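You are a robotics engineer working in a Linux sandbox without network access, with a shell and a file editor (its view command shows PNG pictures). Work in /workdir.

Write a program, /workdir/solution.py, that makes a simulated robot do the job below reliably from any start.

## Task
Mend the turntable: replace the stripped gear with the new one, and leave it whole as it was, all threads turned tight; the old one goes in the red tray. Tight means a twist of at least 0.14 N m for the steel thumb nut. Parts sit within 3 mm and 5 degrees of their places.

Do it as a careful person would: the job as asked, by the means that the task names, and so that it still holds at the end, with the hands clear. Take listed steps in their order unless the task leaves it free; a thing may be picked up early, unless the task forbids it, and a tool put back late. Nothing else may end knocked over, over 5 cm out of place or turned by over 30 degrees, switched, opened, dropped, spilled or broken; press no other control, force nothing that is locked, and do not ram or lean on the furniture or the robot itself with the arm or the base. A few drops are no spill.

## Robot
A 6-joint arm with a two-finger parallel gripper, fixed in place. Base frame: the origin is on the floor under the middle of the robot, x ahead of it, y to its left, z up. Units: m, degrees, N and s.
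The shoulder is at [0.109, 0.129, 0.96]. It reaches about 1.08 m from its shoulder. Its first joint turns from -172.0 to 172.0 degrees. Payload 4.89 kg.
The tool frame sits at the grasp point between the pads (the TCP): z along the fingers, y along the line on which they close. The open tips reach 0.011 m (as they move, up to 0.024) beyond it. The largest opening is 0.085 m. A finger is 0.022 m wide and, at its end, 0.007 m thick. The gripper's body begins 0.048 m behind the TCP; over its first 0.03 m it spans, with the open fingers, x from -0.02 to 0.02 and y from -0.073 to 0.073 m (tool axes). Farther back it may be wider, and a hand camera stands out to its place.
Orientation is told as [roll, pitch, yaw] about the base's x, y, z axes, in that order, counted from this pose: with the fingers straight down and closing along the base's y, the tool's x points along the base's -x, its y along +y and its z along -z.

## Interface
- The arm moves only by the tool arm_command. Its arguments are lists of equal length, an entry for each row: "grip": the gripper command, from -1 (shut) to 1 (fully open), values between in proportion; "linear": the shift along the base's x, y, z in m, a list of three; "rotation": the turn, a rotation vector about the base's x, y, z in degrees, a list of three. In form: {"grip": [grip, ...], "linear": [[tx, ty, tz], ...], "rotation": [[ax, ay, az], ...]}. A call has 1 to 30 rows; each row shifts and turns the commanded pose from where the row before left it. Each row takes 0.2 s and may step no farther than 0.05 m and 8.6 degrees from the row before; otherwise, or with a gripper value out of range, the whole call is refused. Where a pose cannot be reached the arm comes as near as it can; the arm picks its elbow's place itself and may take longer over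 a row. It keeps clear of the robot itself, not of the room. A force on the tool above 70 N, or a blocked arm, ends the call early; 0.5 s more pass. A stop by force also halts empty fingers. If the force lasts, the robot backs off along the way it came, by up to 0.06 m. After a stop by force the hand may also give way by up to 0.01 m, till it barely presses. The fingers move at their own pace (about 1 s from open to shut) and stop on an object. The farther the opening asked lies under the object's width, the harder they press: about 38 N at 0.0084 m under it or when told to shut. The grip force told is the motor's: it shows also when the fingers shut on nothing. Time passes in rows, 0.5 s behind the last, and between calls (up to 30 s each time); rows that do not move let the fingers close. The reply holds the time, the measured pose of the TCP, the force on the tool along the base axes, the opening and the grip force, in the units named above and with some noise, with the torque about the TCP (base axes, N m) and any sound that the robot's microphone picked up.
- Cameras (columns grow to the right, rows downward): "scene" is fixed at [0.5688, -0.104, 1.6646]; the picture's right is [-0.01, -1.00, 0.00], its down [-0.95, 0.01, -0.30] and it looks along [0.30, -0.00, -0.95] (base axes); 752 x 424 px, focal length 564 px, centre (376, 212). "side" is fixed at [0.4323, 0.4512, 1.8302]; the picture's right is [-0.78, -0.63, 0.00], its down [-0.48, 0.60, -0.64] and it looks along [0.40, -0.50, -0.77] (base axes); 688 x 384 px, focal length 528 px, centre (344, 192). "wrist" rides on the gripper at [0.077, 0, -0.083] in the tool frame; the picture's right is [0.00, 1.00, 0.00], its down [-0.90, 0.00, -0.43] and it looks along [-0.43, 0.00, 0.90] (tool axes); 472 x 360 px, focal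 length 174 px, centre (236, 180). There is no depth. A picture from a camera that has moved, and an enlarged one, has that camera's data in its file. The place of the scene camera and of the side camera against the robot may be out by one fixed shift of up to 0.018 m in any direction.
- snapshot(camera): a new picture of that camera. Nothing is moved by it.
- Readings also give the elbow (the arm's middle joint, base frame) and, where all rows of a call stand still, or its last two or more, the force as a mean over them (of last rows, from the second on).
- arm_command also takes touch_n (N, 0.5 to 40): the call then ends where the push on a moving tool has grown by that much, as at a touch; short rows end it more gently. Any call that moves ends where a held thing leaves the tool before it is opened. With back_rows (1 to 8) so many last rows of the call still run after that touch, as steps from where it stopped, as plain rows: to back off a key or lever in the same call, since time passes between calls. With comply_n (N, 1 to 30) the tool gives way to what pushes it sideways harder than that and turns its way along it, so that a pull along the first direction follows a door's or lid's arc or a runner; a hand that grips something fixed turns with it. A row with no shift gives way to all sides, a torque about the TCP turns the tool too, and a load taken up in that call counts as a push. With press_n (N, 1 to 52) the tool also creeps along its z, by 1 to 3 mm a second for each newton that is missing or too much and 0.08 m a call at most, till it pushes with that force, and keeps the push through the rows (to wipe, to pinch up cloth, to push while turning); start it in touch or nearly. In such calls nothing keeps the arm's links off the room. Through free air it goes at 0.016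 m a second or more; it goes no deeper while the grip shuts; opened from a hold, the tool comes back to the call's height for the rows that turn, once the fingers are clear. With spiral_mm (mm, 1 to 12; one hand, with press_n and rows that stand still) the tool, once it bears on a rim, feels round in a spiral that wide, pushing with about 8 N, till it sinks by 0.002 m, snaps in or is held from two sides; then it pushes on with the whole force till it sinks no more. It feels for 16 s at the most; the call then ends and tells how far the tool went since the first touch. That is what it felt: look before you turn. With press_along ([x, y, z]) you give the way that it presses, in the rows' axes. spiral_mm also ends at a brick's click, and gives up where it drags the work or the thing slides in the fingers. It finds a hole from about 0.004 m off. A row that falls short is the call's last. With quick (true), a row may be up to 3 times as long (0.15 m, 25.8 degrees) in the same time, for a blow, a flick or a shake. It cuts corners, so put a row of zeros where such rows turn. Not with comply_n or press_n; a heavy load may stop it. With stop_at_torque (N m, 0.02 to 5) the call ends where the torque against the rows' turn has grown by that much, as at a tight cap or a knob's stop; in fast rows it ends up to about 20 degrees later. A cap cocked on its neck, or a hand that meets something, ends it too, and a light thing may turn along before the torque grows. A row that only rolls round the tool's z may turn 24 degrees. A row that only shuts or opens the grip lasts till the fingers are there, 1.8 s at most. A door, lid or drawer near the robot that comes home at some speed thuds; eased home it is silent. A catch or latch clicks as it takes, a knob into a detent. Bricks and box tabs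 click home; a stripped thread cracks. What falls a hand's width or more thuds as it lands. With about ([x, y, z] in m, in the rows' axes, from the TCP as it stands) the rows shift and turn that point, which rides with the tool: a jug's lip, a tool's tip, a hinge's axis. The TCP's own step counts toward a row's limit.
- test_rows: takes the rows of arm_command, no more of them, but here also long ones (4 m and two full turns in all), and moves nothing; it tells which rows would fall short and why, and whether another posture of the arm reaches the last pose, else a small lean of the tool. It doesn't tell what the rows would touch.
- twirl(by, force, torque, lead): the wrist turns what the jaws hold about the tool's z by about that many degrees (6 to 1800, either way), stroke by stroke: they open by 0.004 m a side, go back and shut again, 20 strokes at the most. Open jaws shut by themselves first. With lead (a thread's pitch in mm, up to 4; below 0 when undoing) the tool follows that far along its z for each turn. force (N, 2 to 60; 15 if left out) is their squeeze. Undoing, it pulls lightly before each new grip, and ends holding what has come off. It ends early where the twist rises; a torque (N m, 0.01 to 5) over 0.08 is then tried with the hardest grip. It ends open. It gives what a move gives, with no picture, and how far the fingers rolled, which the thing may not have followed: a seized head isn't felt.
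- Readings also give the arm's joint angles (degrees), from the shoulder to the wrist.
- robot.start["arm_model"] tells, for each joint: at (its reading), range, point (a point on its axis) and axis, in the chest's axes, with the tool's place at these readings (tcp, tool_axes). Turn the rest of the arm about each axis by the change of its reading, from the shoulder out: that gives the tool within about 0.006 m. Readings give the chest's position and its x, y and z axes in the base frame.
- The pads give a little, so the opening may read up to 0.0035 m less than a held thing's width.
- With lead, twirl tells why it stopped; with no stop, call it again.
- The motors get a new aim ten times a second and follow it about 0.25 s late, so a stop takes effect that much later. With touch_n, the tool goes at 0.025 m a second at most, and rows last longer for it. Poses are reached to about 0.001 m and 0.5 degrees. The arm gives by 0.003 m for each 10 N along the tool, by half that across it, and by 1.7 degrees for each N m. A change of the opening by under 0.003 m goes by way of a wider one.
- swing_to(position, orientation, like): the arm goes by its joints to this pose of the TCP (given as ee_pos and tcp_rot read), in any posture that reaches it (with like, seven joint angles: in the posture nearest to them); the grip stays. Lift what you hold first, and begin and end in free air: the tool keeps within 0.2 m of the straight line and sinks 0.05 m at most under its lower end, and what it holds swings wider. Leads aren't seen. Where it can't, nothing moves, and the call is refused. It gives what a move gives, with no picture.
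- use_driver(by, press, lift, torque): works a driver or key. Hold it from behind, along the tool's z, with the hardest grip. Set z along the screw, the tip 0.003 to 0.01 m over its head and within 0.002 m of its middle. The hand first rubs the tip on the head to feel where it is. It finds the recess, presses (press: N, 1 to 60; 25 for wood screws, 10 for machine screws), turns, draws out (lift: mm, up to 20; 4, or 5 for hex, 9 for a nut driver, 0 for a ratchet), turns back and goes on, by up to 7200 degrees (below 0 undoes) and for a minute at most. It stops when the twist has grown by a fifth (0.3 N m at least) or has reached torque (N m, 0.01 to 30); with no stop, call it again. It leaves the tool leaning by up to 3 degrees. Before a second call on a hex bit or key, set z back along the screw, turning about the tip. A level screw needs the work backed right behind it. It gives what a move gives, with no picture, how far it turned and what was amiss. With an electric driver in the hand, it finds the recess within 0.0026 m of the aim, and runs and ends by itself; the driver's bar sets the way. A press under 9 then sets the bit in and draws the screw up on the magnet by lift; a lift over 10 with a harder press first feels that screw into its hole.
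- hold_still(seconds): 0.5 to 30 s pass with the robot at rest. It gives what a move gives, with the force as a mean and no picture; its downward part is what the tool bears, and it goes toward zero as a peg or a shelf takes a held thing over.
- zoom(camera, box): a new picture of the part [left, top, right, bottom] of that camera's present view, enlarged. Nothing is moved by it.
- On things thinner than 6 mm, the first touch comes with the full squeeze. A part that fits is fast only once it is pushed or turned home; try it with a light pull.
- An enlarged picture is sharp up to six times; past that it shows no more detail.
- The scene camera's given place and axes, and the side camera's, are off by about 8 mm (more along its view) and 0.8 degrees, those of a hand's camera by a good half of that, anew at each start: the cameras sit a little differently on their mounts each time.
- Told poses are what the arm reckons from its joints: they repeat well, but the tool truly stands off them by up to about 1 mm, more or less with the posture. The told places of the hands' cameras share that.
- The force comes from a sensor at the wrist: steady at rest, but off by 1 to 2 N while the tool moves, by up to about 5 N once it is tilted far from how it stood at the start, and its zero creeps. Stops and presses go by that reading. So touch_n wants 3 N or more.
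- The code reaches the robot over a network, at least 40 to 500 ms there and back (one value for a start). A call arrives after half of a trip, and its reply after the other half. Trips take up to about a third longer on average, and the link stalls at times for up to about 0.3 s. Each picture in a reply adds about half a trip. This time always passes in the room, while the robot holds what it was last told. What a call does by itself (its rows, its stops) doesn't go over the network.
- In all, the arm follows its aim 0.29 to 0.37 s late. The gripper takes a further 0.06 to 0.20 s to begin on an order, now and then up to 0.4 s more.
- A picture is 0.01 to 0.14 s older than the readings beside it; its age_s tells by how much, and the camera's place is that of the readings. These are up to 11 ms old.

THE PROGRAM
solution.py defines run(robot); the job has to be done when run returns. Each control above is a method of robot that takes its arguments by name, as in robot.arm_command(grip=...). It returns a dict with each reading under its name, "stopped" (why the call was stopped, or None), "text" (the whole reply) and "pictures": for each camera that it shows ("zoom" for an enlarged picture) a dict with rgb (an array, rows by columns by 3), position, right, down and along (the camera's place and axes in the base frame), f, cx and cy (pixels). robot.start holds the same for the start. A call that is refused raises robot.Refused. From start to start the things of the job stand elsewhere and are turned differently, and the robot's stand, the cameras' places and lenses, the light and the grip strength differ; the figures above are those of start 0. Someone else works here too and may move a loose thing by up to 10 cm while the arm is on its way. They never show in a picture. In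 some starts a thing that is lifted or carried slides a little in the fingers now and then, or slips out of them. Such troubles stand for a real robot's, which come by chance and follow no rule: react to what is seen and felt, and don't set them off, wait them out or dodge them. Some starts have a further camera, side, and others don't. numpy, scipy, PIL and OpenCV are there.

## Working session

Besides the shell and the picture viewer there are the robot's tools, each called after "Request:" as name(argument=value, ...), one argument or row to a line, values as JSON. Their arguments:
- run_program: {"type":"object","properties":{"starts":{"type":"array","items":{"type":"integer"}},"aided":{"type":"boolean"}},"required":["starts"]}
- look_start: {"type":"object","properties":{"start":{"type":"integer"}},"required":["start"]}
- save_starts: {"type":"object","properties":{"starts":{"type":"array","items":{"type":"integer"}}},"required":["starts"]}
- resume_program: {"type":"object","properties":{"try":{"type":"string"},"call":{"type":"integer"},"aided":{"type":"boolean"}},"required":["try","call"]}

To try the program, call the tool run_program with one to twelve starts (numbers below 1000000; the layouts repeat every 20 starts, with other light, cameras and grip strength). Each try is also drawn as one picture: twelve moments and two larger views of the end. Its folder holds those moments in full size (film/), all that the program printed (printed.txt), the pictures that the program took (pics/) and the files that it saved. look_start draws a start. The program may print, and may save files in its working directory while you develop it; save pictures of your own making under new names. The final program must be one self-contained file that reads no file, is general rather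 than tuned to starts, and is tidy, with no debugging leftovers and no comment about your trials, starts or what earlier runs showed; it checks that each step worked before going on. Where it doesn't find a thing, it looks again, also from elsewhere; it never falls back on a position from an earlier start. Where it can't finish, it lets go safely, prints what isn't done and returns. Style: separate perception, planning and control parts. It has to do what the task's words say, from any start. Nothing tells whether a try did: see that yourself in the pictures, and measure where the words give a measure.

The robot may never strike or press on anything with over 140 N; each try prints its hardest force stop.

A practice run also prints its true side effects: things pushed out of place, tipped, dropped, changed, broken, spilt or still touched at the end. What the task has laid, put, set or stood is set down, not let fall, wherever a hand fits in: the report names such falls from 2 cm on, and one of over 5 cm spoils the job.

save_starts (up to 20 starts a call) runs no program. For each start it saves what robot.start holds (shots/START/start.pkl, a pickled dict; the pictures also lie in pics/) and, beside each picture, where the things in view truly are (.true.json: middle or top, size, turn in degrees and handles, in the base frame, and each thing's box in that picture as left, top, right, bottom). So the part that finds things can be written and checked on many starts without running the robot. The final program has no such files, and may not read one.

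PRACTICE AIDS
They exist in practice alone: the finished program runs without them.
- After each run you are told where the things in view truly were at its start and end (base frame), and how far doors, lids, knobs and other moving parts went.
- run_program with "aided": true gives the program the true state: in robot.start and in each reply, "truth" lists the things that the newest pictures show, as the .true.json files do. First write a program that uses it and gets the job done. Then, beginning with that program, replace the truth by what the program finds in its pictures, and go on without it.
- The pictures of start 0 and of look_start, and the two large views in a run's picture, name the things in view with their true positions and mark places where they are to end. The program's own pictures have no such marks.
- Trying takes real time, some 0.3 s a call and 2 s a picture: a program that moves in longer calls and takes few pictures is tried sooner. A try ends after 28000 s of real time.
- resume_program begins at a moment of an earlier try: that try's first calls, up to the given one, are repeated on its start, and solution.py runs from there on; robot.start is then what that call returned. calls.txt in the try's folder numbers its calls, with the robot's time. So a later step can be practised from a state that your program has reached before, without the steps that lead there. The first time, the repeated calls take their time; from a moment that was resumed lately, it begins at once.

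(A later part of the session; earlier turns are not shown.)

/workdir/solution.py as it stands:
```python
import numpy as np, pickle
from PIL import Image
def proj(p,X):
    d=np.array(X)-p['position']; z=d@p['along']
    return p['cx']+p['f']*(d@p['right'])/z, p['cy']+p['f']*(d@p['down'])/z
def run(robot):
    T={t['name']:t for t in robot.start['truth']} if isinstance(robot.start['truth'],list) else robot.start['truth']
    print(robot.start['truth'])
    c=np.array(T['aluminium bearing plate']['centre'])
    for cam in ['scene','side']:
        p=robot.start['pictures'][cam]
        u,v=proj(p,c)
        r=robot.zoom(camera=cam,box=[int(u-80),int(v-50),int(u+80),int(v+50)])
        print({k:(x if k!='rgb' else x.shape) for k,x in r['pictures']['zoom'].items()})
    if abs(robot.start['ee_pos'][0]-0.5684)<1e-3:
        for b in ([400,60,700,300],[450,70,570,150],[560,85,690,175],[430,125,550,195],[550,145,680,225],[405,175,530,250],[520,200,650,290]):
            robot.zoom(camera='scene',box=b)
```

```bash
cd /workdir; ls -R runs | head -70; cat runs/002_start1/calls.txt; cat > /tmp/mont.py <<'EOF'
import sys
from PIL import Image
out=sys.argv[1]; cols=int(sys.argv[2]); fs=sys.argv[3:]
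ims=[Image.open(f).convert('RGB') for f in fs]
w=max(i.width for i in ims); h=max(i.height for i in ims)
M=Image.new('RGB',(w*cols,h*((len(ims)+cols-1)//cols)))
for k,i in enumerate(ims): M.paste(i,((k%cols)*w,(k//cols)*h))
M.save(out)
EOF
python3 /tmp/mont.py /tmp/a.png 2 runs/002_start0/pics/*zoom.png $(ls runs/002_start1/pics/*zoom.png | head -2); python3 /tmp/mont.py /tmp/b.png 2  $(ls runs/002_start1/pics/*zoom.png | tail -6)
```

```text
runs:
002_start0
002_start1

runs/002_start0:
calls.txt
film
film.png
pics
printed.txt
solution.py

runs/002_start0/film:
00_0s.png
01_0s.png
02_0s.png
03_0s.png
04_0s.png
05_0s.png
06_0s.png
07_0s.png
08_0s.png
09_0s.png
10_0s.png
11_0s.png

runs/002_start0/pics:
000_scene.json
000_scene.png
000_side.json
000_side.png
000_wrist.json
000_wrist.png
001_zoom.json
001_zoom.png
002_zoom.json
002_zoom.png

runs/002_start1:
calls.txt
film
film.png
pics
printed.txt
solution.py

runs/002_start1/film:
00_0s.png
01_0s.png
02_0s.png
03_0s.png
04_0s.png
05_0s.png
06_2s.png
07_2s.png
08_2s.png
09_2s.png
10_2s.png
11_2s.png

runs/002_start1/pics:
000_scene.json
000_scene.png
000_side.json
000_side.png
000_wrist.json
000_wrist.png
001_zoom.json
001_zoom.png
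002_zoom.json
1 0.1 s zoom
2 0.3 s zoom
3 0.6 s zoom
4 0.9 s zoom
5 1.1 s zoom
6 1.4 s zoom
7 1.6 s zoom
8 1.9 s zoom
9 2.1 s zoom
```

View /tmp/a.png

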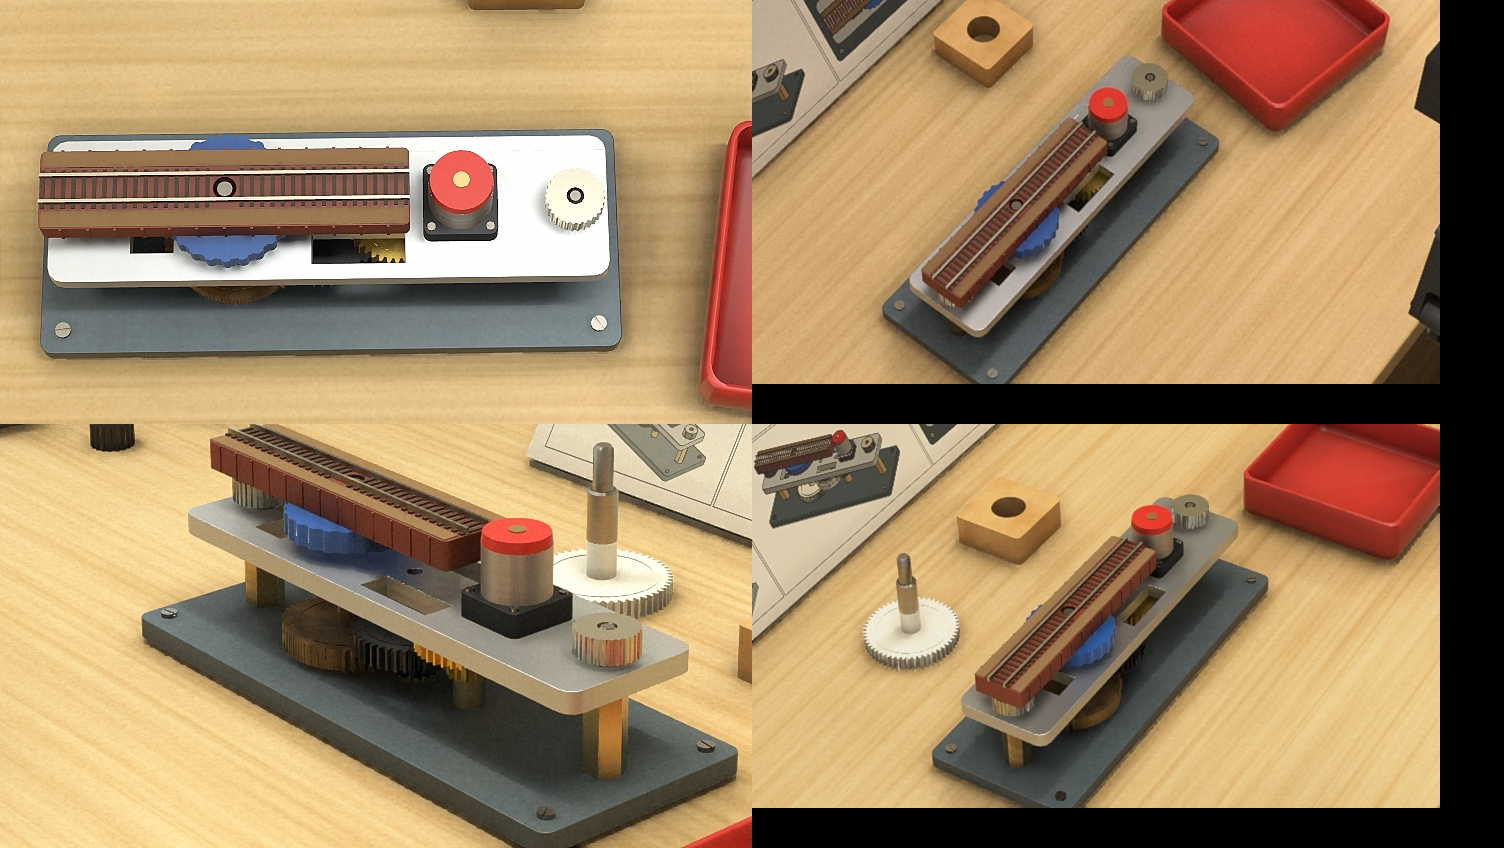

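View /tmp/b.png

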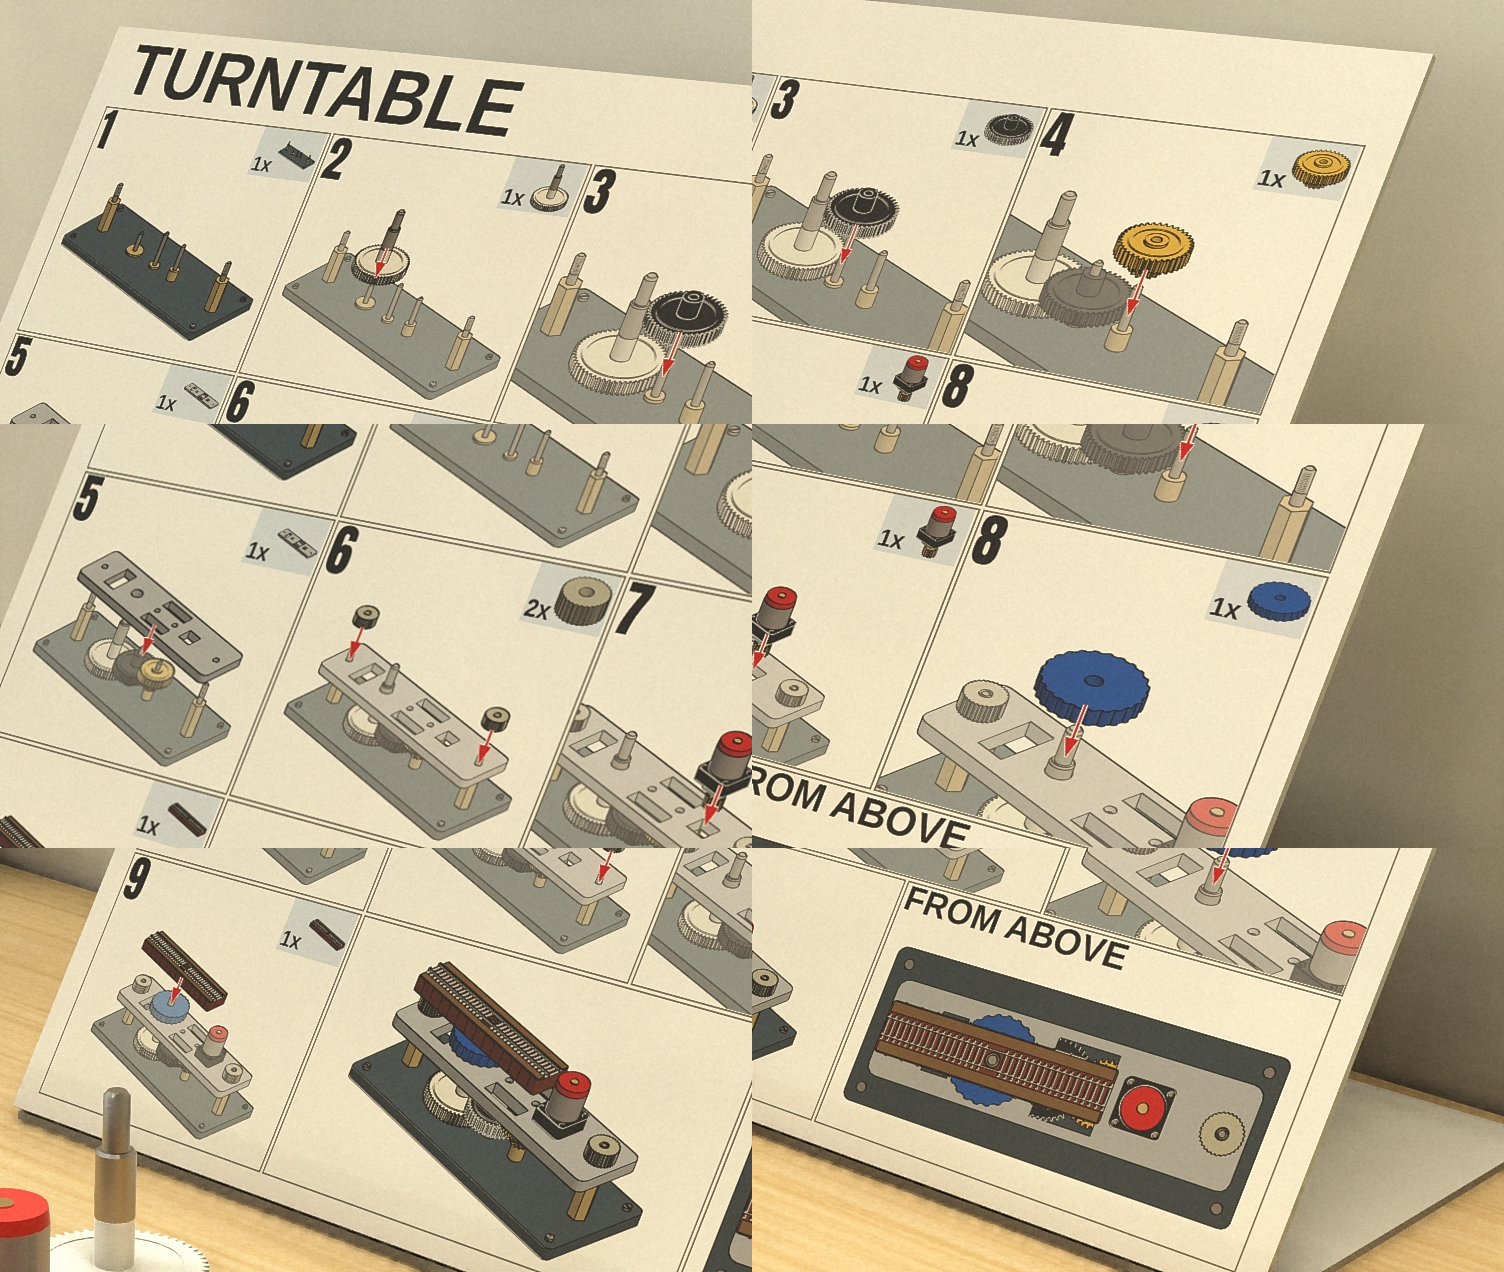

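```bash
cd /workdir; python3 -c "
from PIL import Image
import pickle
ims=[Image.fromarray(pickle.load(open(f'/workdir/shots/{s}/start.pkl','rb'))['pictures']['scene']['rgb']).resize((500,282)) for s in range(6,20)]
M=Image.new('RGB',(500*3,282*5))
for i,im in enumerate(ims): M.paste(im,((i%3)*500,(i//3)*282))
M.save(f'/tmp/m.png')
"; python3 -c "
import cv2,scipy,numpy;print(cv2.__version__,scipy.__version__,numpy.__version__)"; pip list 2>/dev/null
```

```text
4.12.0 1.16.1 2.3.5
```

View /tmp/m.png

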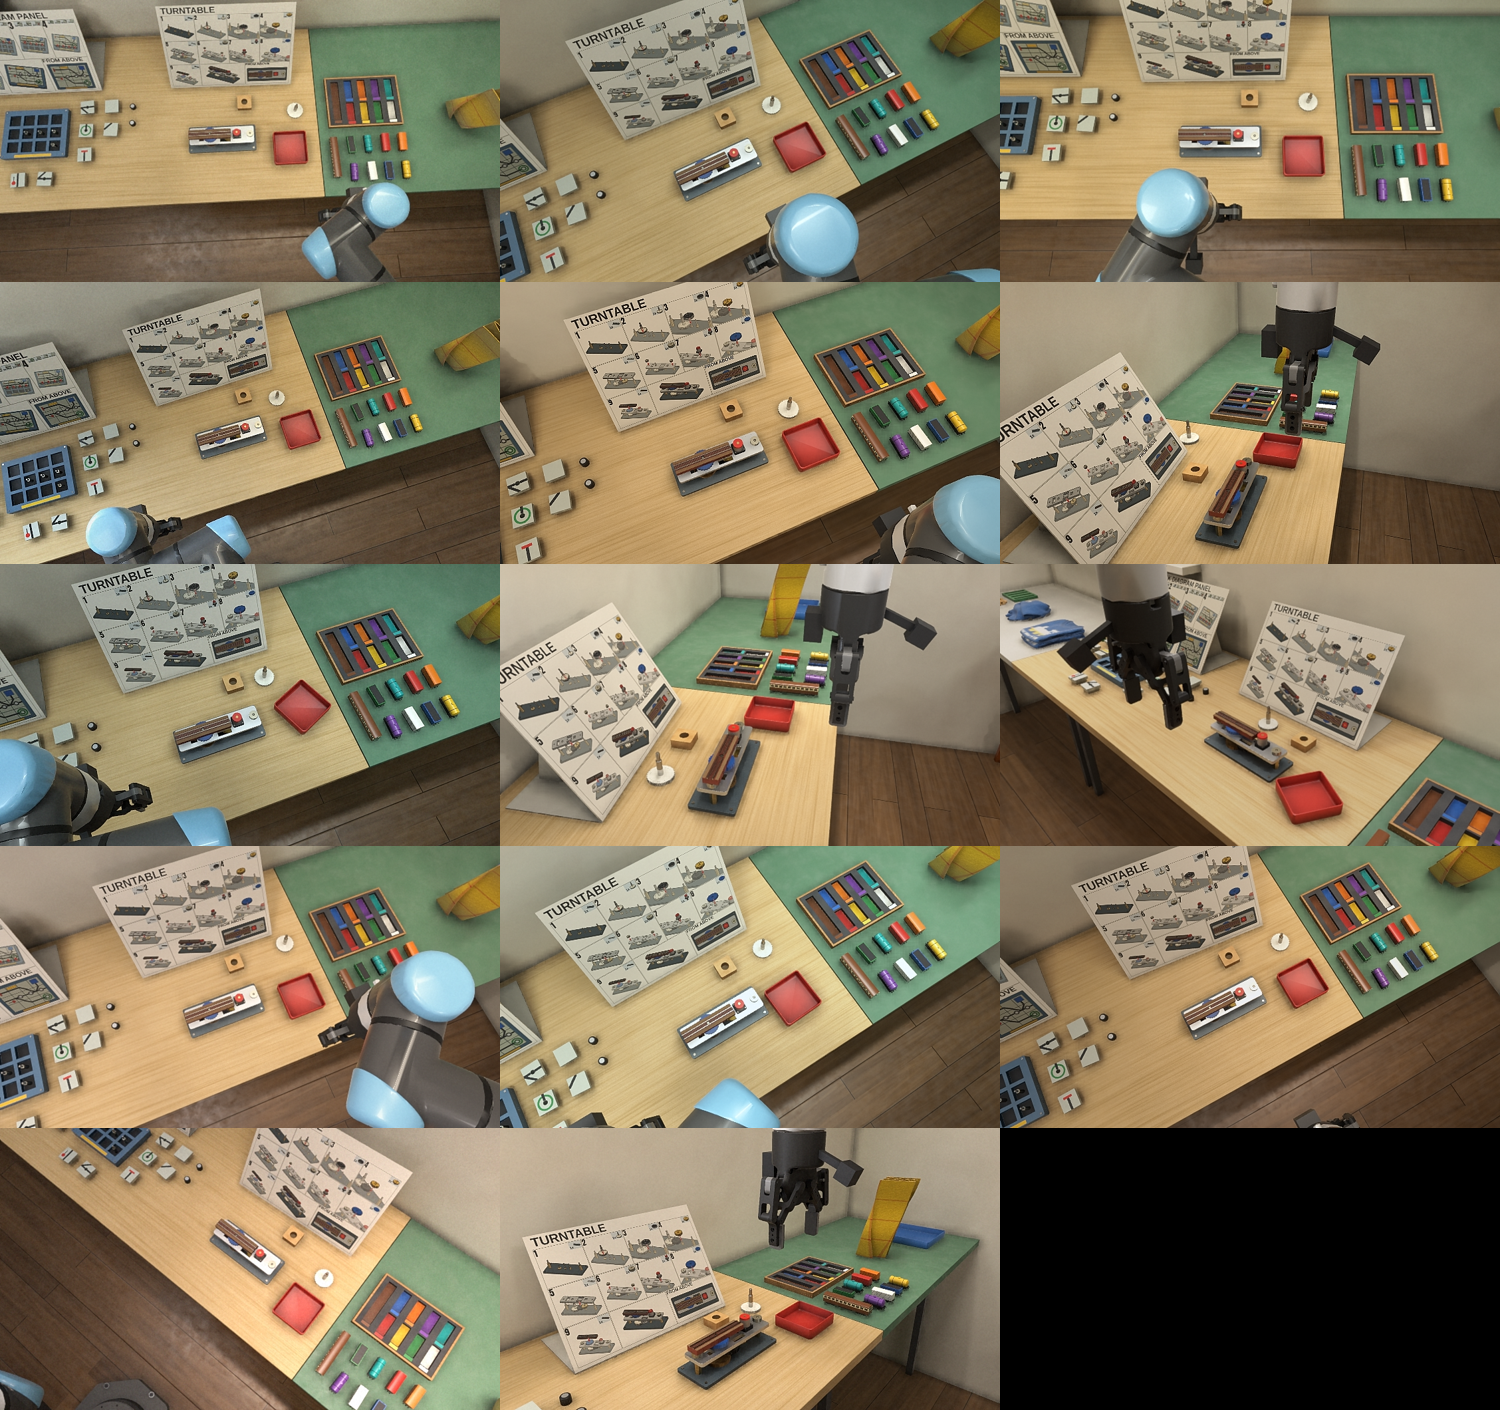

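```bash
cd /workdir; mkdir -p dev; cat > dev/lib0.py <<'EOF'
import numpy as np, pickle, time, math
from scipy.spatial.transform import Rotation as Rot
R0=np.diag([-1.,1,-1])
def proj(p,X):
    d=np.array(X)-p['position']; z=d@p['along']
    return p['cx']+p['f']*(d@p['right'])/z, p['cy']+p['f']*(d@p['down'])/z
class Arm:
    def __init__(s,robot):
        s.r=robot; s.last=robot.start
        s.p=np.array(robot.start['ee_pos']); s.R=Rot.from_euler('xyz',robot.start['tcp_rot'],degrees=True); s.g=1.0
    def show(s,tag=''):
        r=s.last
        print(tag,'t',r['time'],'cmd',np.round(s.p,4),'pos',r['ee_pos'],'rot',r['tcp_rot'],'F',r['ft_force'],'M',r['moment'],'w',r['gripper_width'],r['gripper_force'],'stop',r['stopped'],[l for l in r['text'].split('\n') if l.split(':')[0] not in ('time','ee_pos','tcp_rot','ft_force','moment','gripper_width','gripper_force','joint angles','elbow','chest position','chest axes')])
    def go(s,p=None,rot=None,g=None,step=0.045,hold=0,**kw):
        p=s.p if p is None else np.array(p,float)
        R=s.R if rot is None else Rot.from_euler('xyz',rot if np.ndim(rot) else [0,0,rot],degrees=True)
        if g is not None: s.g=g
        rv=(R*s.R.inv()).as_rotvec(degrees=True); d=p-s.p
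        n=int(max(1,math.ceil(np.linalg.norm(d)/step),math.ceil(np.linalg.norm(rv)/8.4)))
        k=n
        while k>0:
            m=min(k,30-hold); k-=m; h=hold if k==0 else 0
            s.last=s.r.arm_command(grip=[s.g]*(m+h),linear=[(d/n).tolist()]*m+[[0,0,0]]*h,rotation=[(rv/n).tolist()]*m+[[0,0,0]]*h,**kw)
            if s.last['stopped']: break
        s.p=p; s.R=R
        return s.last
    def zoom(s,X,half=40,cam='wrist',pic=None):
        if pic is None:
            pic=s.r.snapshot(camera=cam)['pictures'][cam]
        u,v=proj(pic,X); H,W=pic['rgb'].shape[:2]
        hh=half*H/W
        return s.r.zoom(camera=cam,box=[int(u-half),int(v-hh),int(u+half),int(v+hh)])['pictures']['zoom']
def truth(r):
    T={}
    for t in r['truth']: T.setdefault(t['name'],t)
    return T
EOF
cat dev/lib0.py > solution.py; cat >> solution.py <<'EOF'
def run(robot):
    T=truth(robot.start); a=Arm(robot)
    c=np.array(T['stripped gear']['centre']); B=c+[0,-0.037,0]; B[2]=0.79
    t0=time.time()
    r=a.go([B[0],B[1],0.95],0,hold=2); a.show(); print(r['text'], list(r.keys()), list(r['pictures']), time.time()-t0)
    r=a.go([B[0]+0.02,B[1],0.87],0,hold=2); a.show()
    pic=robot.snapshot(camera='wrist')['pictures']['wrist']
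    a.zoom(B,110,pic=pic)
    for dy in (-0.08,0,0.08): a.zoom(B+[0,dy,0],45,pic=pic)
    print(time.time()-t0)
    r=a.go([B[0],B[1]+0.037,0.87],90,hold=2); a.show()
    pic=robot.snapshot(camera='wrist')['pictures']['wrist']
    a.zoom(B,110,pic=pic)
    r=a.go([B[0],B[1]+0.037,0.87],0,hold=2); a.show()
    r=a.go([B[0],B[1]+0.037,0.87],-90,hold=2); a.show()
    pic=robot.snapshot(camera='wrist')['pictures']['wrist']
    a.zoom(B,110,pic=pic)
    for g in (0.5,0,-0.5,-0.8,-1):
        a.go(g=g); a.show(g)
    robot.snapshot(camera='wrist')
    print(time.time()-t0, a.last['joint angles'])
EOF
```

```text
(no output)
```

Request:
run_program(
  starts=[0],
  aided=true,
)

```text
start 0: the program ran to its end; ended at 22 s after 20 calls; force stops 0; side effects: none; picture: runs/003_start0/film.png
truly, at the start (base frame, m): new gear middle [0.962, -0.294, 0.771], turned 49.0 degrees; black step gear middle [0.84, -0.077, 0.766], turned -90.0 degrees; brass step gear middle [0.84, -0.106, 0.771], turned -90.0 degrees; aluminium bearing plate middle [0.84, -0.081, 0.786], turned -90.0 degrees; turntable motor middle [0.84, -0.13, 0.796], turned -90.0 degrees; blue index disc middle [0.84, -0.043, 0.8], turned -90.0 degrees; turntable deck middle [0.84, -0.043, 0.811], turned -90.0 degrees; steel thumb nut middle [0.84, -0.173, 0.795], turned -90.0 degrees; stripped gear middle [0.84, -0.043, 0.783], turned -90.0 degrees; red tray top [0.819, -0.284, 0.744], turned 171.0 degrees; turntable base middle [0.84, -0.08, 0.77], turned -90.0 degrees
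truly, at the end (base frame, m): new gear middle [0.962, -0.294, 0.771], turned 49.0 degrees; brass step gear middle [0.84, -0.106, 0.771], turned -90.0 degrees; aluminium bearing plate middle [0.84, -0.081, 0.786], turned -90.0 degrees; turntable motor middle [0.84, -0.13, 0.796], turned -90.0 degrees; blue index disc middle [0.84, -0.043, 0.8], turned -90.0 degrees; turntable deck middle [0.84, -0.043, 0.811], turned -90.0 degrees; steel thumb nut middle [0.84, -0.173, 0.795], turned -90.0 degrees; stripped gear middle [0.84, -0.043, 0.783], turned -90.0 degrees; red tray top [0.819, -0.284, 0.744], turned 171.0 degrees; turntable base middle [0.84, -0.08, 0.77], turned -90.0 degrees; wooden motor rest middle [0.965, -0.16, 0.75], turned -90.0 degrees; turntable leaflet middle [1.107, -0.024, 0.873], turned -90.0 degrees; red tray middle [0.819, -0.284, 0.755], turned 171.0 degrees; black switch cap middle [0.91, 0.225, 0.748], turned -90.0 degrees; black switch cap middle [0.97, 0.225, 0.748], turned -90.0 degrees; curve tile middle [0.888, 0.294, 0.751], turned -94.0 degrees
ipper_force', 'joint angles', 'elbow', "joints allow a turn about the tool's z of", 'chest position', 'chest axes', 'truth', 'pictures'] [] 1.4060907363891602
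 t 4.2 cmd [ 0.86 -0.08  0.87] pos [0.8607, -0.0802, 0.8706] rot [0.0, 0.0, 0.0] F [-0.5, 0.0, 0.3] M [-0.01, -0.09, 0.03] w 0.0853 0.0 stop None ['mean force: [0.16, -0.03, -0.3]', "joints allow a turn about the tool's z of: [190.0, -160.0]"]
4.704006195068359
 t 8.2 cmd [ 0.84  -0.043  0.87 ] pos [0.8409, -0.0433, 0.8699] rot [0.0, 0.0, 90.0] F [0.2, 0.1, 0.1] M [-0.01, 0.03, 0.03] w 0.0853 0.0 stop None ['mean force: [-0.01, 0.14, 0.05]', "joints allow a turn about the tool's z of: [270.0, -70.0]"]
 t 11.9 cmd [ 0.84  -0.043  0.87 ] pos [0.8407, -0.0434, 0.8699] rot [-0.1, -0.1, -0.1] F [0.0, 0.3, 0.0] M [-0.05, 0.0, 0.01] w 0.0853 0.1 stop None ['mean force: [0.19, 0.22, -0.12]', "joints allow a turn about the tool's z of: [180.0, -160.0]"]
 t 15.2 cmd [ 0.84  -0.043  0.87 ] pos [0.8409, -0.043, 0.8702] rot [-0.1, -0.1, -90.1] F [-0.3, 0.2, -0.5] M [-0.04, -0.07, 0.03] w 0.0853 0.1 stop None ['mean force: [-0.19, 0.25, -0.4]', "joints allow a turn about the tool's z of: [90.0, -250.0]"]
0.5 t 16.9 cmd [ 0.84  -0.043  0.87 ] pos [0.8409, -0.043, 0.8702] rot [-0.1, -0.1, -90.0] F [-0.1, 0.2, -0.2] M [-0.07, -0.04, 0.02] w 0.0645 0.1 stop None ['mean force: [-0.21, 0.26, -0.14]', "joints allow a turn about the tool's z of: [90.0, -250.0]"]
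0 t 18.2 cmd [ 0.84  -0.043  0.87 ] pos [0.8409, -0.043, 0.8702] rot [-0.1, -0.1, -90.0] F [-0.3, 0.2, -0.1] M [-0.04, -0.06, 0.02] w 0.0424 0.1 stop None ['mean force: [-0.17, 0.06, -0.14]', "joints allow a turn about the tool's z of: [90.0, -250.0]"]
-0.5 t 19.6 cmd [ 0.84  -0.043  0.87 ] pos [0.8409, -0.043, 0.8702] rot [-0.1, -0.1, -90.0] F [0.0, 0.4, -0.3] M [-0.08, -0.04, 0.03] w 0.0212 0.0 stop None ['mean force: [-0.17, 0.17, -0.22]', "joints allow a turn about the tool's z of: [90.0, -250.0]"]
-0.8 t 20.7 cmd [ 0.84  -0.043  0.87 ] pos [0.8409, -0.043, 0.8702] rot [-0.1, -0.1, -90.0] F [-0.3, -0.2, -0.6] M [0.01, -0.07, 0.03] w 0.0088 0.0 stop None ['mean force: [-0.26, 0.02, -0.25]', "joints allow a turn about the tool's z of: [90.0, -250.0]"]
-1 t 21.9 cmd [ 0.84  -0.043  0.87 ] pos [0.8409, -0.043, 0.8702] rot [-0.1, -0.1, -90.0] F [-0.5, -0.2, -0.4] M [0.01, -0.09, 0.04] w 0.0 30.2 stop None ['mean force: [-0.42, -0.23, -0.25]', "joints allow a turn about the tool's z of: [90.0, -250.0]"]
17.474305868148804 [-13.0, 46.0, 0.0, 65.3, 111.2, 90.1, 77.1]
```

```bash
cd /workdir; head -30 runs/003_start0/printed.txt | cut -c1-600; ls runs/003_start0/pics; python3 /tmp/mont.py /tmp/a.png 3 $(ls runs/003_start0/pics/*.png | tail -n +4); cat runs/003_start0/pics/*zoom.json
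```

```text
 t 2.5 cmd [ 0.84 -0.08  0.95] pos [0.8403, -0.0796, 0.95] rot [0.0, 0.0, 0.0] F [-0.7, 0.1, -0.6] M [-0.03, -0.1, 0.02] w 0.0853 0.1 stop None ['mean force: [0.52, -0.06, 0.1]', "joints allow a turn about the tool's z of: [190.0, -160.0]"]
time: 2.5
ee_pos: [0.8403, -0.0796, 0.95]
tcp_rot: [0.0, 0.0, 0.0]
ft_force: [-0.7, 0.1, -0.6]
mean force: [0.52, -0.06, 0.1]
moment: [-0.03, -0.1, 0.02]
gripper_width: 0.0853
gripper_force: 0.1
joint angles: [-15.7, 42.8, 0.0, 58.9, 101.7, 90.0, -15.7]
elbow: [0.34, -0.0711, 1.2722]
joints allow a turn about the tool's z of: [190.0, -160.0]
chest position: [0.0002, -0.0, 0.9599]
chest axes: [[1.0, 0.0, 0.0], [0.0, 1.0, 0.0], [0.0, 0.0, 1.0]] ['stopped', 'text', 'time', 'ee_pos', 'tcp_rot', 'ft_force', 'mean force', 'moment', 'gripper_width', 'gripper_force', 'joint angles', 'elbow', "joints allow a turn about the tool's z of", 'chest position', 'chest axes', 'truth', 'pictures'] [] 1.4060907363891602
 t 4.2 cmd [ 0.86 -0.08  0.87] pos [0.8607, -0.0802, 0.8706] rot [0.0, 0.0, 0.0] F [-0.5, 0.0, 0.3] M [-0.01, -0.09, 0.03] w 0.0853 0.0 stop None ['mean force: [0.16, -0.03, -0.3]', "joints allow a turn about the tool's z of: [190.0, -160.0]"]
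4.704006195068359
 t 8.2 cmd [ 0.84  -0.043  0.87 ] pos [0.8409, -0.0433, 0.8699] rot [0.0, 0.0, 90.0] F [0.2, 0.1, 0.1] M [-0.01, 0.03, 0.03] w 0.0853 0.0 stop None ['mean force: [-0.01, 0.14, 0.05]', "joints allow a turn about the tool's z of: [270.0, -70.0]"]
 t 11.9 cmd [ 0.84  -0.043  0.87 ] pos [0.8407, -0.0434, 0.8699] rot [-0.1, -0.1, -0.1] F [0.0, 0.3, 0.0] M [-0.05, 0.0, 0.01] w 0.0853 0.1 stop None ['mean force: [0.19, 0.22, -0.12]', "joints allow a turn about the tool's z of: [180.0, -160.0]"]
 t 15.2 cmd [ 0.84  -0.043  0.87 ] pos [0.8409, -0.043, 0.8702] rot [-0.1, -0.1, -90.1] F [-0.3, 0.2, -0.5] M [-0.04, -0.07, 0.03] w 0.0853 0.1 stop None ['mean force: [-0.19, 0.25, -0.4]', "joints allow a turn about the tool's z of: [90.0, -250.0]"]
0.5 t 16.9 cmd [ 0.84  -0.043  0.87 ] pos [0.8409, -0.043, 0.8702] rot [-0.1, -0.1, -90.0] F [-0.1, 0.2, -0.2] M [-0.07, -0.04, 0.02] w 0.0645 0.1 stop None ['mean force: [-0.21, 0.26, -0.14]', "joints allow a turn about the tool's z of: [90.0, -250.0]"]
0 t 18.2 cmd [ 0.84  -0.043  0.87 ] pos [0.8409, -0.043, 0.8702] rot [-0.1, -0.1, -90.0] F [-0.3, 0.2, -0.1] M [-0.04, -0.06, 0.02] w 0.0424 0.1 stop None ['mean force: [-0.17, 0.06, -0.14]', "joints allow a turn about the tool's z of: [90.0, -250.0]"]
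-0.5 t 19.6 cmd [ 0.84  -0.043  0.87 ] pos [0.8409, -0.043, 0.8702] rot [-0.1, -0.1, -90.0] F [0.0, 0.4, -0.3] M [-0.08, -0.04, 0.03] w 0.0212 0.0 stop None ['mean force: [-0.17, 0.17, -0.22]', "joints allow a turn about the tool's z of: [90.0, -250.0]"]
-0.8 t 20.7 cmd [ 0.84  -0.043  0.87 ] pos [0.8409, -0.043, 0.8702] rot [-0.1, -0.1, -90.0] F [-0.3, -0.2, -0.6] M [0.01, -0.07, 0.03] w 0.0088 0.0 stop None ['mean force: [-0.26, 0.02, -0.25]', "joints allow a turn about the tool's z of: [90.0, -250.0]"]
-1 t 21.9 cmd [ 0.84  -0.043  0.87 ] pos [0.8409, -0.043, 0.8702] rot [-0.1, -0.1, -90.0] F [-0.5, -0.2, -0.4] M [0.01, -0.09, 0.04] w 0.0 30.2 stop None ['mean force: [-0.42, -0.23, -0.25]', "joints allow a turn about the tool's z of: [90.0, -250.0]"]
17.474305868148804 [-13.0, 46.0, 0.0, 65.3, 111.2, 90.1, 77.1]
000_scene.json
000_scene.png
000_side.json
000_side.png
000_wrist.json
000_wrist.png
003_wrist.json
003_wrist.png
004_zoom.json
004_zoom.png
005_zoom.json
005_zoom.png
006_zoom.json
006_zoom.png
007_zoom.json
007_zoom.png
010_wrist.json
010_wrist.png
011_zoom.json
011_zoom.png
015_wrist.json
015_wrist.png
016_zoom.json
016_zoom.png
023_wrist.json
023_wrist.png
{"position": [0.7824, -0.0809, 0.9538], "right": [0.0005, 1.0, 0.0003], "down": [0.9025, -0.0006, 0.4307], "along": [0.4307, 0.0, -0.9025], "f": 372.2, "cx": 236.0, "cy": 220.7, "age_s": 0.068}{"position": [0.7824, -0.0809, 0.9538], "right": [0.0005, 1.0, 0.0003], "down": [0.9025, -0.0006, 0.4306], "along": [0.4306, 0.0, -0.9025], "f": 910.8, "cx": 655.6, "cy": 279.6, "age_s": 0.085}{"position": [0.7823, -0.0809, 0.9538], "right": [0.0005, 1.0, 0.0003], "down": [0.9025, -0.0006, 0.4306], "along": [0.4306, 0.0, -0.9025], "f": 906.1, "cx": 236.0, "cy": 281.7, "age_s": 0.091}{"position": [0.7823, -0.0809, 0.9538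], "right": [0.0005, 1.0, 0.0003], "down": [0.9025, -0.0006, 0.4305], "along": [0.4305, 0.0, -0.9025], "f": 906.1, "cx": -186.6, "cy": 281.7, "age_s": 0.078}{"position": [0.8395, -0.1207, 0.953], "right": [-1.0, 0.0008, 0.0001], "down": [0.0008, 0.9024, 0.4308], "along": [0.0002, 0.4308, -0.9024], "f": 372.2, "cx": 238.1, "cy": 257.1, "age_s": 0.097}{"position": [0.8398, 0.0335, 0.9535], "right": [1.0, -0.0014, -0.002], "down": [-0.0004, -0.9023, 0.4311], "along": [-0.0024, -0.4311, -0.9023], "f": 372.2, "cx": 236.0, "cy": 120.0, "age_s": 0.086}
```

View /tmp/a.png

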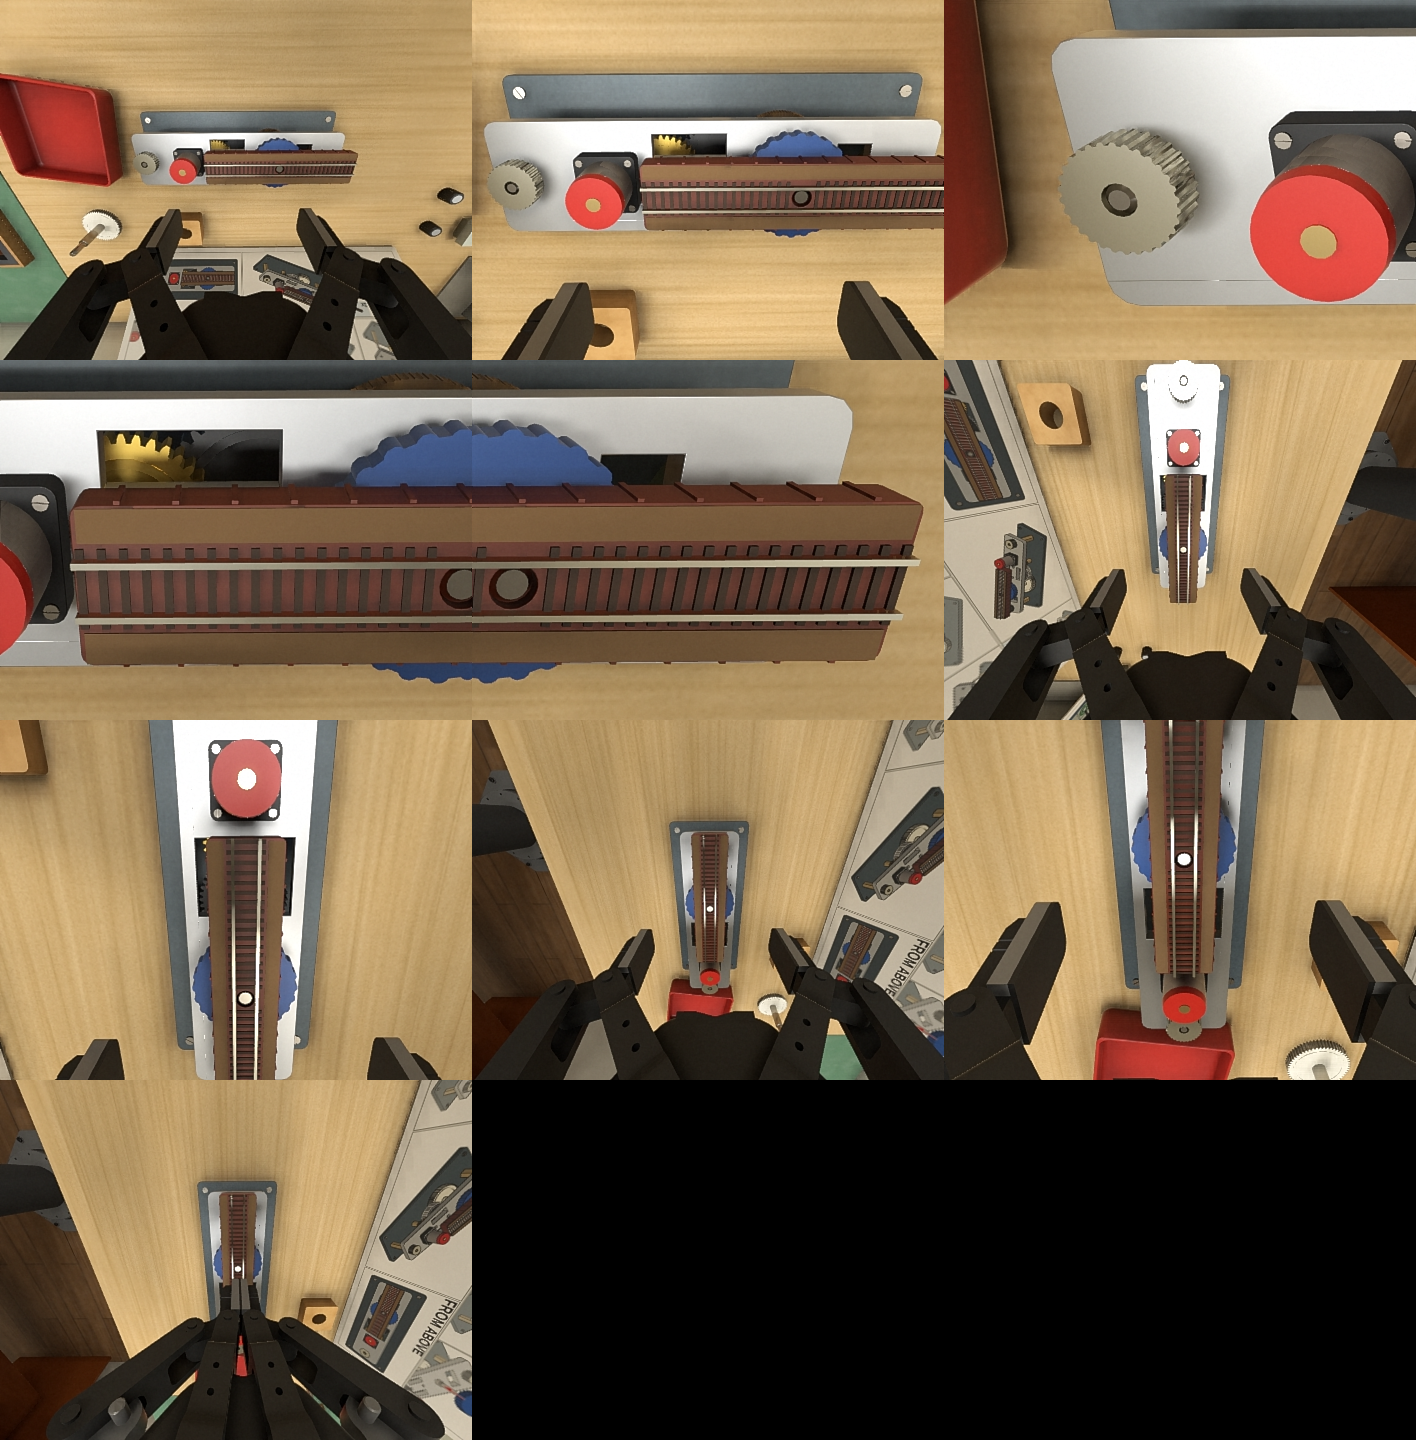

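```bash
cd /workdir; cat > dev/lib0.py <<'EOF'
import numpy as np, pickle, time, math
from scipy.spatial.transform import Rotation as Rot
R0=np.diag([-1.,1,-1])
STD=('time','ee_pos','tcp_rot','ft_force','moment','gripper_width','gripper_force','joint angles','elbow','chest position','chest axes',"joints allow a turn about the tool's z of")
def proj(p,X):
    d=np.array(X)-p['position']; z=d@p['along']
    return p['cx']+p['f']*(d@p['right'])/z, p['cy']+p['f']*(d@p['down'])/z
def tip(w): return 0.011+math.sqrt(0.0575**2-(w/2-0.0055)**2)-0.044-0.0005
def G(w): return max(-1,min(1,w/0.0425-1))
class Arm:
    def __init__(s,robot):
        s.r=robot; s.last=robot.start; s.g=1.0 if s.last['gripper_force']<5 else -1
        if s.g>0: s.g=G(s.last['gripper_width'])
    @property
    def p(s): return np.array(s.last['ee_pos'])
    @property
    def R(s): return Rot.from_euler('xyz',s.last['tcp_rot'],degrees=True)
    def show(s,tag=''):
        r=s.last
        print(tag,'t',r['time'],'pos',r['ee_pos'],'rot',r['tcp_rot'],'F',r['ft_force'],'M',r['moment'],'w',r['gripper_width'],r['gripper_force'],'stop',r['stopped'],[l for l in r['text'].split('\n') if l.split(':')[0] not in STD])
    def rel(s,d=(0,0,0),rv=(0,0,0),g=None,step=0.045,hold=0,**kw):
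        d=np.array(d,float); rv=np.array(rv,float)
        if g is not None: s.g=g
        n=int(max(1,math.ceil(np.linalg.norm(d)/step),math.ceil(np.linalg.norm(rv)/8.4)))
        k=n
        while k>0:
            m=min(k,30-hold); k-=m; h=hold if k==0 else 0
            s.last=s.r.arm_command(grip=[s.g]*(m+h),linear=[(d/n).tolist()]*m+[[0,0,0]]*h,rotation=[(rv/n).tolist()]*m+[[0,0,0]]*h,**kw)
            if s.last['stopped']: break
        return s.last
    def go(s,p=None,rot=None,fine=False,**kw):
        p=s.p if p is None else np.array(p,float)
        R=s.R if rot is None else Rot.from_euler('xyz',rot if np.ndim(rot) else [0,0,rot],degrees=True)
        s.rel(p-s.p,(R*s.R.inv()).as_rotvec(degrees=True),**kw)
        if fine:
            for k in range(3):
                if np.linalg.norm(p-s.p)<0.00025: break
                s.rel(p-s.p,(R*s.R.inv()).as_rotvec(degrees=True))
        return s.last
    def grip(s,g): return s.rel(g=g)
    def snap(s,cam='wrist'):
        r=s.r.snapshot(camera=cam); s.T=r.get('truth'); return r['pictures'][cam]
    def zoom(s,X,half=40,cam='wrist',pic=None):
        if pic is None: pic=s.snap(cam)
        u,v=proj(pic,X); H,W=pic['rgb'].shape[:2]
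        hh=half*H/W
        return s.r.zoom(camera=cam,box=[int(u-half),int(v-hh),int(u+half),int(v+hh)])['pictures']['zoom']
    def tr(s,*names):
        for t in s.T or []:
            if any(n in t['name'] for n in names): print('    truth',t['name'],t.get('centre'),t.get('yaw'),t.get('tilt'),t.get('foot_top_z'))
def truth(r):
    T={}
    for t in r['truth']: T.setdefault(t['name'],t)
    return T
EOF
cat dev/lib0.py > solution.py; cat >> solution.py <<'EOF'
def run(robot):
    T=truth(robot.start); a=Arm(robot)
    c=np.array(T['stripped gear']['centre']); B=c+[0,-0.037,0]; B[2]=0
    P=lambda x,y,z: B+[x,y,z]
    # finger reach on the table
    a.go(P(-0.11,0,0.85),-90); 
    for w in (0.085,0.056,0.03,0.01):
        a.go(P(-0.11,0,0.74+tip(w)+0.006),-90,g=G(w),hold=3); a.show('above')
        a.rel([0,0,-0.012],step=0.001,touch_n=4); a.show('touch'); a.rel(hold=2); a.show('rest'); print('tip',w,tip(w),a.p[2]-0.74)
        a.rel([0,0,0.02])
    def take(name,xy,w,ztip,lift,yaw=-90):
        a.go([a.p[0],a.p[1],0.88]); a.go(P(*xy,0.88),yaw,g=G(w+0.014),fine=True)
        a.go(P(*xy,ztip+tip(w)),yaw,fine=True); a.show(name+' at')
        a.grip(-1); a.rel(hold=2); a.show('gripped'); a.zoom(a.p+[0,0,-0.02],60)
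        for k in range(3):
            a.rel([0,0,0.002],step=0.001,hold=2); a.show('pull')
        a.rel([0,0,lift],step=0.005,hold=2); a.show('lifted'); a.zoom(a.p+[0,0,-0.02],60); a.tr(name)
    def put(name,xy,w,z,yaw=-90):
        a.go(P(*xy,a.p[2]),yaw,step=0.03); a.go(P(*xy,z+0.004),yaw,fine=True); a.rel([0,0,-0.008],step=0.001,touch_n=4); a.show('put')
        a.grip(G(w+0.014)); a.show('open'); a.rel([0,0,0.04]); a.snap(); a.tr(name)
    take('deck',(0,0.037),0.03,0.8055,0.02); put('deck',(0.0,0.22),0.03,0.7415+tip(0.03))
    take('disc',(0,0.037),0.049,0.797,0.03); put('disc',(-0.09,0.19),0.049,0.741+tip(0.049))
    take('motor',(0,-0.05),0.024,0.800,0.04); put('motor',(0.125,-0.08),0.024,0.800-0.029+tip(0.024))
    a.go([a.p[0],a.p[1],0.88]); a.go(P(0,0.0925,0.88),-90,g=G(0.036),fine=True); a.zoom(P(0,0.0925,0.8),45)
    a.go(P(0,0.0925,0.7915+tip(0.022)),-90,fine=True); a.show('nut')
    for k in range(3):
        a.last=robot.twirl(by=-720,force=30,lead=-1.0); a.show('twirl'); a.zoom(a.p+[0,0,-0.02],45); a.tr('nut')
        if a.last['gripper_force']>3: break
EOF
```

```text
(no output)
```

Request:
run_program(
  starts=[0],
  aided=true,
)

```text
start 0: the program ran to its end; ended at 316 s after 119 calls; force stops 0; side effects: none; picture: runs/004_start0/film.png
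truly, at the start (base frame, m): new gear middle [0.962, -0.294, 0.771], turned 49.0 degrees; black step gear middle [0.84, -0.077, 0.766], turned -90.0 degrees; brass step gear middle [0.84, -0.106, 0.771], turned -90.0 degrees; aluminium bearing plate middle [0.84, -0.081, 0.786], turned -90.0 degrees; turntable motor middle [0.84, -0.13, 0.796], turned -90.0 degrees; blue index disc middle [0.84, -0.043, 0.8], turned -90.0 degrees; turntable deck middle [0.84, -0.043, 0.811], turned -90.0 degrees; steel thumb nut middle [0.84, -0.173, 0.795], turned -90.0 degrees; stripped gear middle [0.84, -0.043, 0.783], turned -90.0 degrees; red tray top [0.819, -0.284, 0.744], turned 171.0 degrees; turntable base middle [0.84, -0.08, 0.77], turned -90.0 degrees
truly, at the end (base frame, m): new gear middle [0.962, -0.294, 0.771], turned 49.0 degrees; black step gear middle [0.84, -0.077, 0.766], turned -90.0 degrees; brass step gear middle [0.84, -0.106, 0.771], turned -90.0 degrees; aluminium bearing plate middle [0.84, -0.081, 0.786], turned -90.0 degrees; turntable motor middle [0.965, -0.16, 0.767], turned -90.0 degrees; blue index disc middle [0.75, 0.11, 0.744], turned -90.0 degrees; turntable deck middle [0.841, 0.14, 0.747], turned -90.0 degrees; steel thumb nut middle [0.84, 0.012, 0.801], turned -90.0 degrees; steel thumb nut middle [0.84, -0.173, 0.795], turned -90.0 degrees; stripped gear middle [0.84, -0.043, 0.783], turned -90.0 degrees; red tray top [0.819, -0.284, 0.744], turned 171.0 degrees; turntable base middle [0.84, -0.08, 0.77], turned -90.0 degrees; wooden motor rest middle [0.965, -0.16, 0.75], turned -90.0 degrees; black switch cap middle [0.91, 0.225, 0.748], turned -90.0 degrees; black switch cap middle [0.97, 0.225, 0.748], turned -90.0 degrees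; turntable leaflet middle [1.107, -0.024, 0.873], turned -90.0 degrees
02, 0.8272] rot [0.0, 0.1, -90.1] F [-0.1, 0.1, -1.3] M [-0.05, -0.01, 0.0] w 0.0239 37.5 stop None ['mean force: [-0.13, 0.09, -1.07]']
pull t 108.3 pos [0.8397, -0.13, 0.8291] rot [0.0, 0.1, -90.1] F [-0.2, 0.6, -0.8] M [-0.1, -0.05, 0.0] w 0.0239 37.6 stop None ['mean force: [-0.21, 0.63, -1.02]']
lifted t 111.0 pos [0.8397, -0.1301, 0.8697] rot [0.0, 0.1, -90.1] F [0.5, 0.5, -1.3] M [-0.1, 0.05, -0.01] w 0.0239 38.1 stop None ['mean force: [0.19, 0.21, -1.35]']
    truth turntable motor [0.84, -0.13, 0.842] -90.0 0 [0.817, 0.867]
    truth wooden motor rest [0.965, -0.16, 0.75] -90.0 0 [0.74, 0.761]
put t 120.4 pos [0.965, -0.1605, 0.7952] rot [0.2, 0.0, -90.1] F [0.2, -0.1, 0.6] M [-0.01, -0.02, 0.01] w 0.0239 37.9 stop stopped in row 8: the force on the tool changed by as much as was asked; the commanded pose now lies on the row's line, as far along as the tool got ["stopped in row 8: the force on the tool changed by as much as was asked; the commanded pose now lies on the row's line, as far along as the tool got"]
open t 121.5 pos [0.965, -0.1605, 0.7952] rot [0.2, 0.0, -90.1] F [0.0, -0.1, 0.2] M [0.01, -0.02, 0.02] w 0.0376 0.1 stop None ['mean force: [0.16, 0.01, 0.1]']
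    truth turntable motor [0.965, -0.16, 0.767] -90.0 0 [0.742, 0.792]
    truth wooden motor rest [0.965, -0.16, 0.75] -90.0 0 [0.74, 0.761]
nut t 133.0 pos [0.8399, 0.0123, 0.8142] rot [-0.2, 0.0, -89.6] F [0.2, 0.5, -0.3] M [-0.1, 0.0, 0.02] w 0.0357 0.1 stop None []
twirl t 187.7 pos [0.8402, 0.0121, 0.8171] rot [0.5, -0.2, 90.2] F [0.3, -0.2, -0.2] M [0.0, 0.05, 0.02] w 0.0328 0.0 stop None ['mean force: [0.02, -0.49, -0.47]', 'fingers rolled: -720.0', 'strokes: 5']
    truth steel thumb nut [0.84, 0.012, 0.797] -90.0 0 [0.792, 0.803]
    truth steel thumb nut [0.84, -0.173, 0.795] -90.0 0 [0.79, 0.801]
twirl t 251.8 pos [0.8402, 0.0119, 0.8194] rot [0.9, -0.2, 89.8] F [0.2, 0.4, -0.1] M [-0.07, 0.0, 0.01] w 0.0328 0.0 stop None ['mean force: [0.18, 0.38, 0.03]', 'fingers rolled: -720.0', 'strokes: 5']
    truth steel thumb nut [0.84, 0.012, 0.799] -90.0 0 [0.794, 0.805]
    truth steel thumb nut [0.84, -0.173, 0.795] -90.0 0 [0.79, 0.801]
twirl t 315.5 pos [0.84, 0.0121, 0.821] rot [0.7, 0.3, 89.6] F [0.6, 0.1, -0.3] M [-0.05, 0.05, 0.02] w 0.0328 0.1 stop None ['mean force: [0.51, -0.12, -0.15]', 'fingers rolled: -720.0', 'strokes: 5']
    truth steel thumb nut [0.84, 0.012, 0.801] -90.0 0 [0.796, 0.807]
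    truth steel thumb nut [0.84, -0.173, 0.795] -90.0 0 [0.79, 0.801]
```

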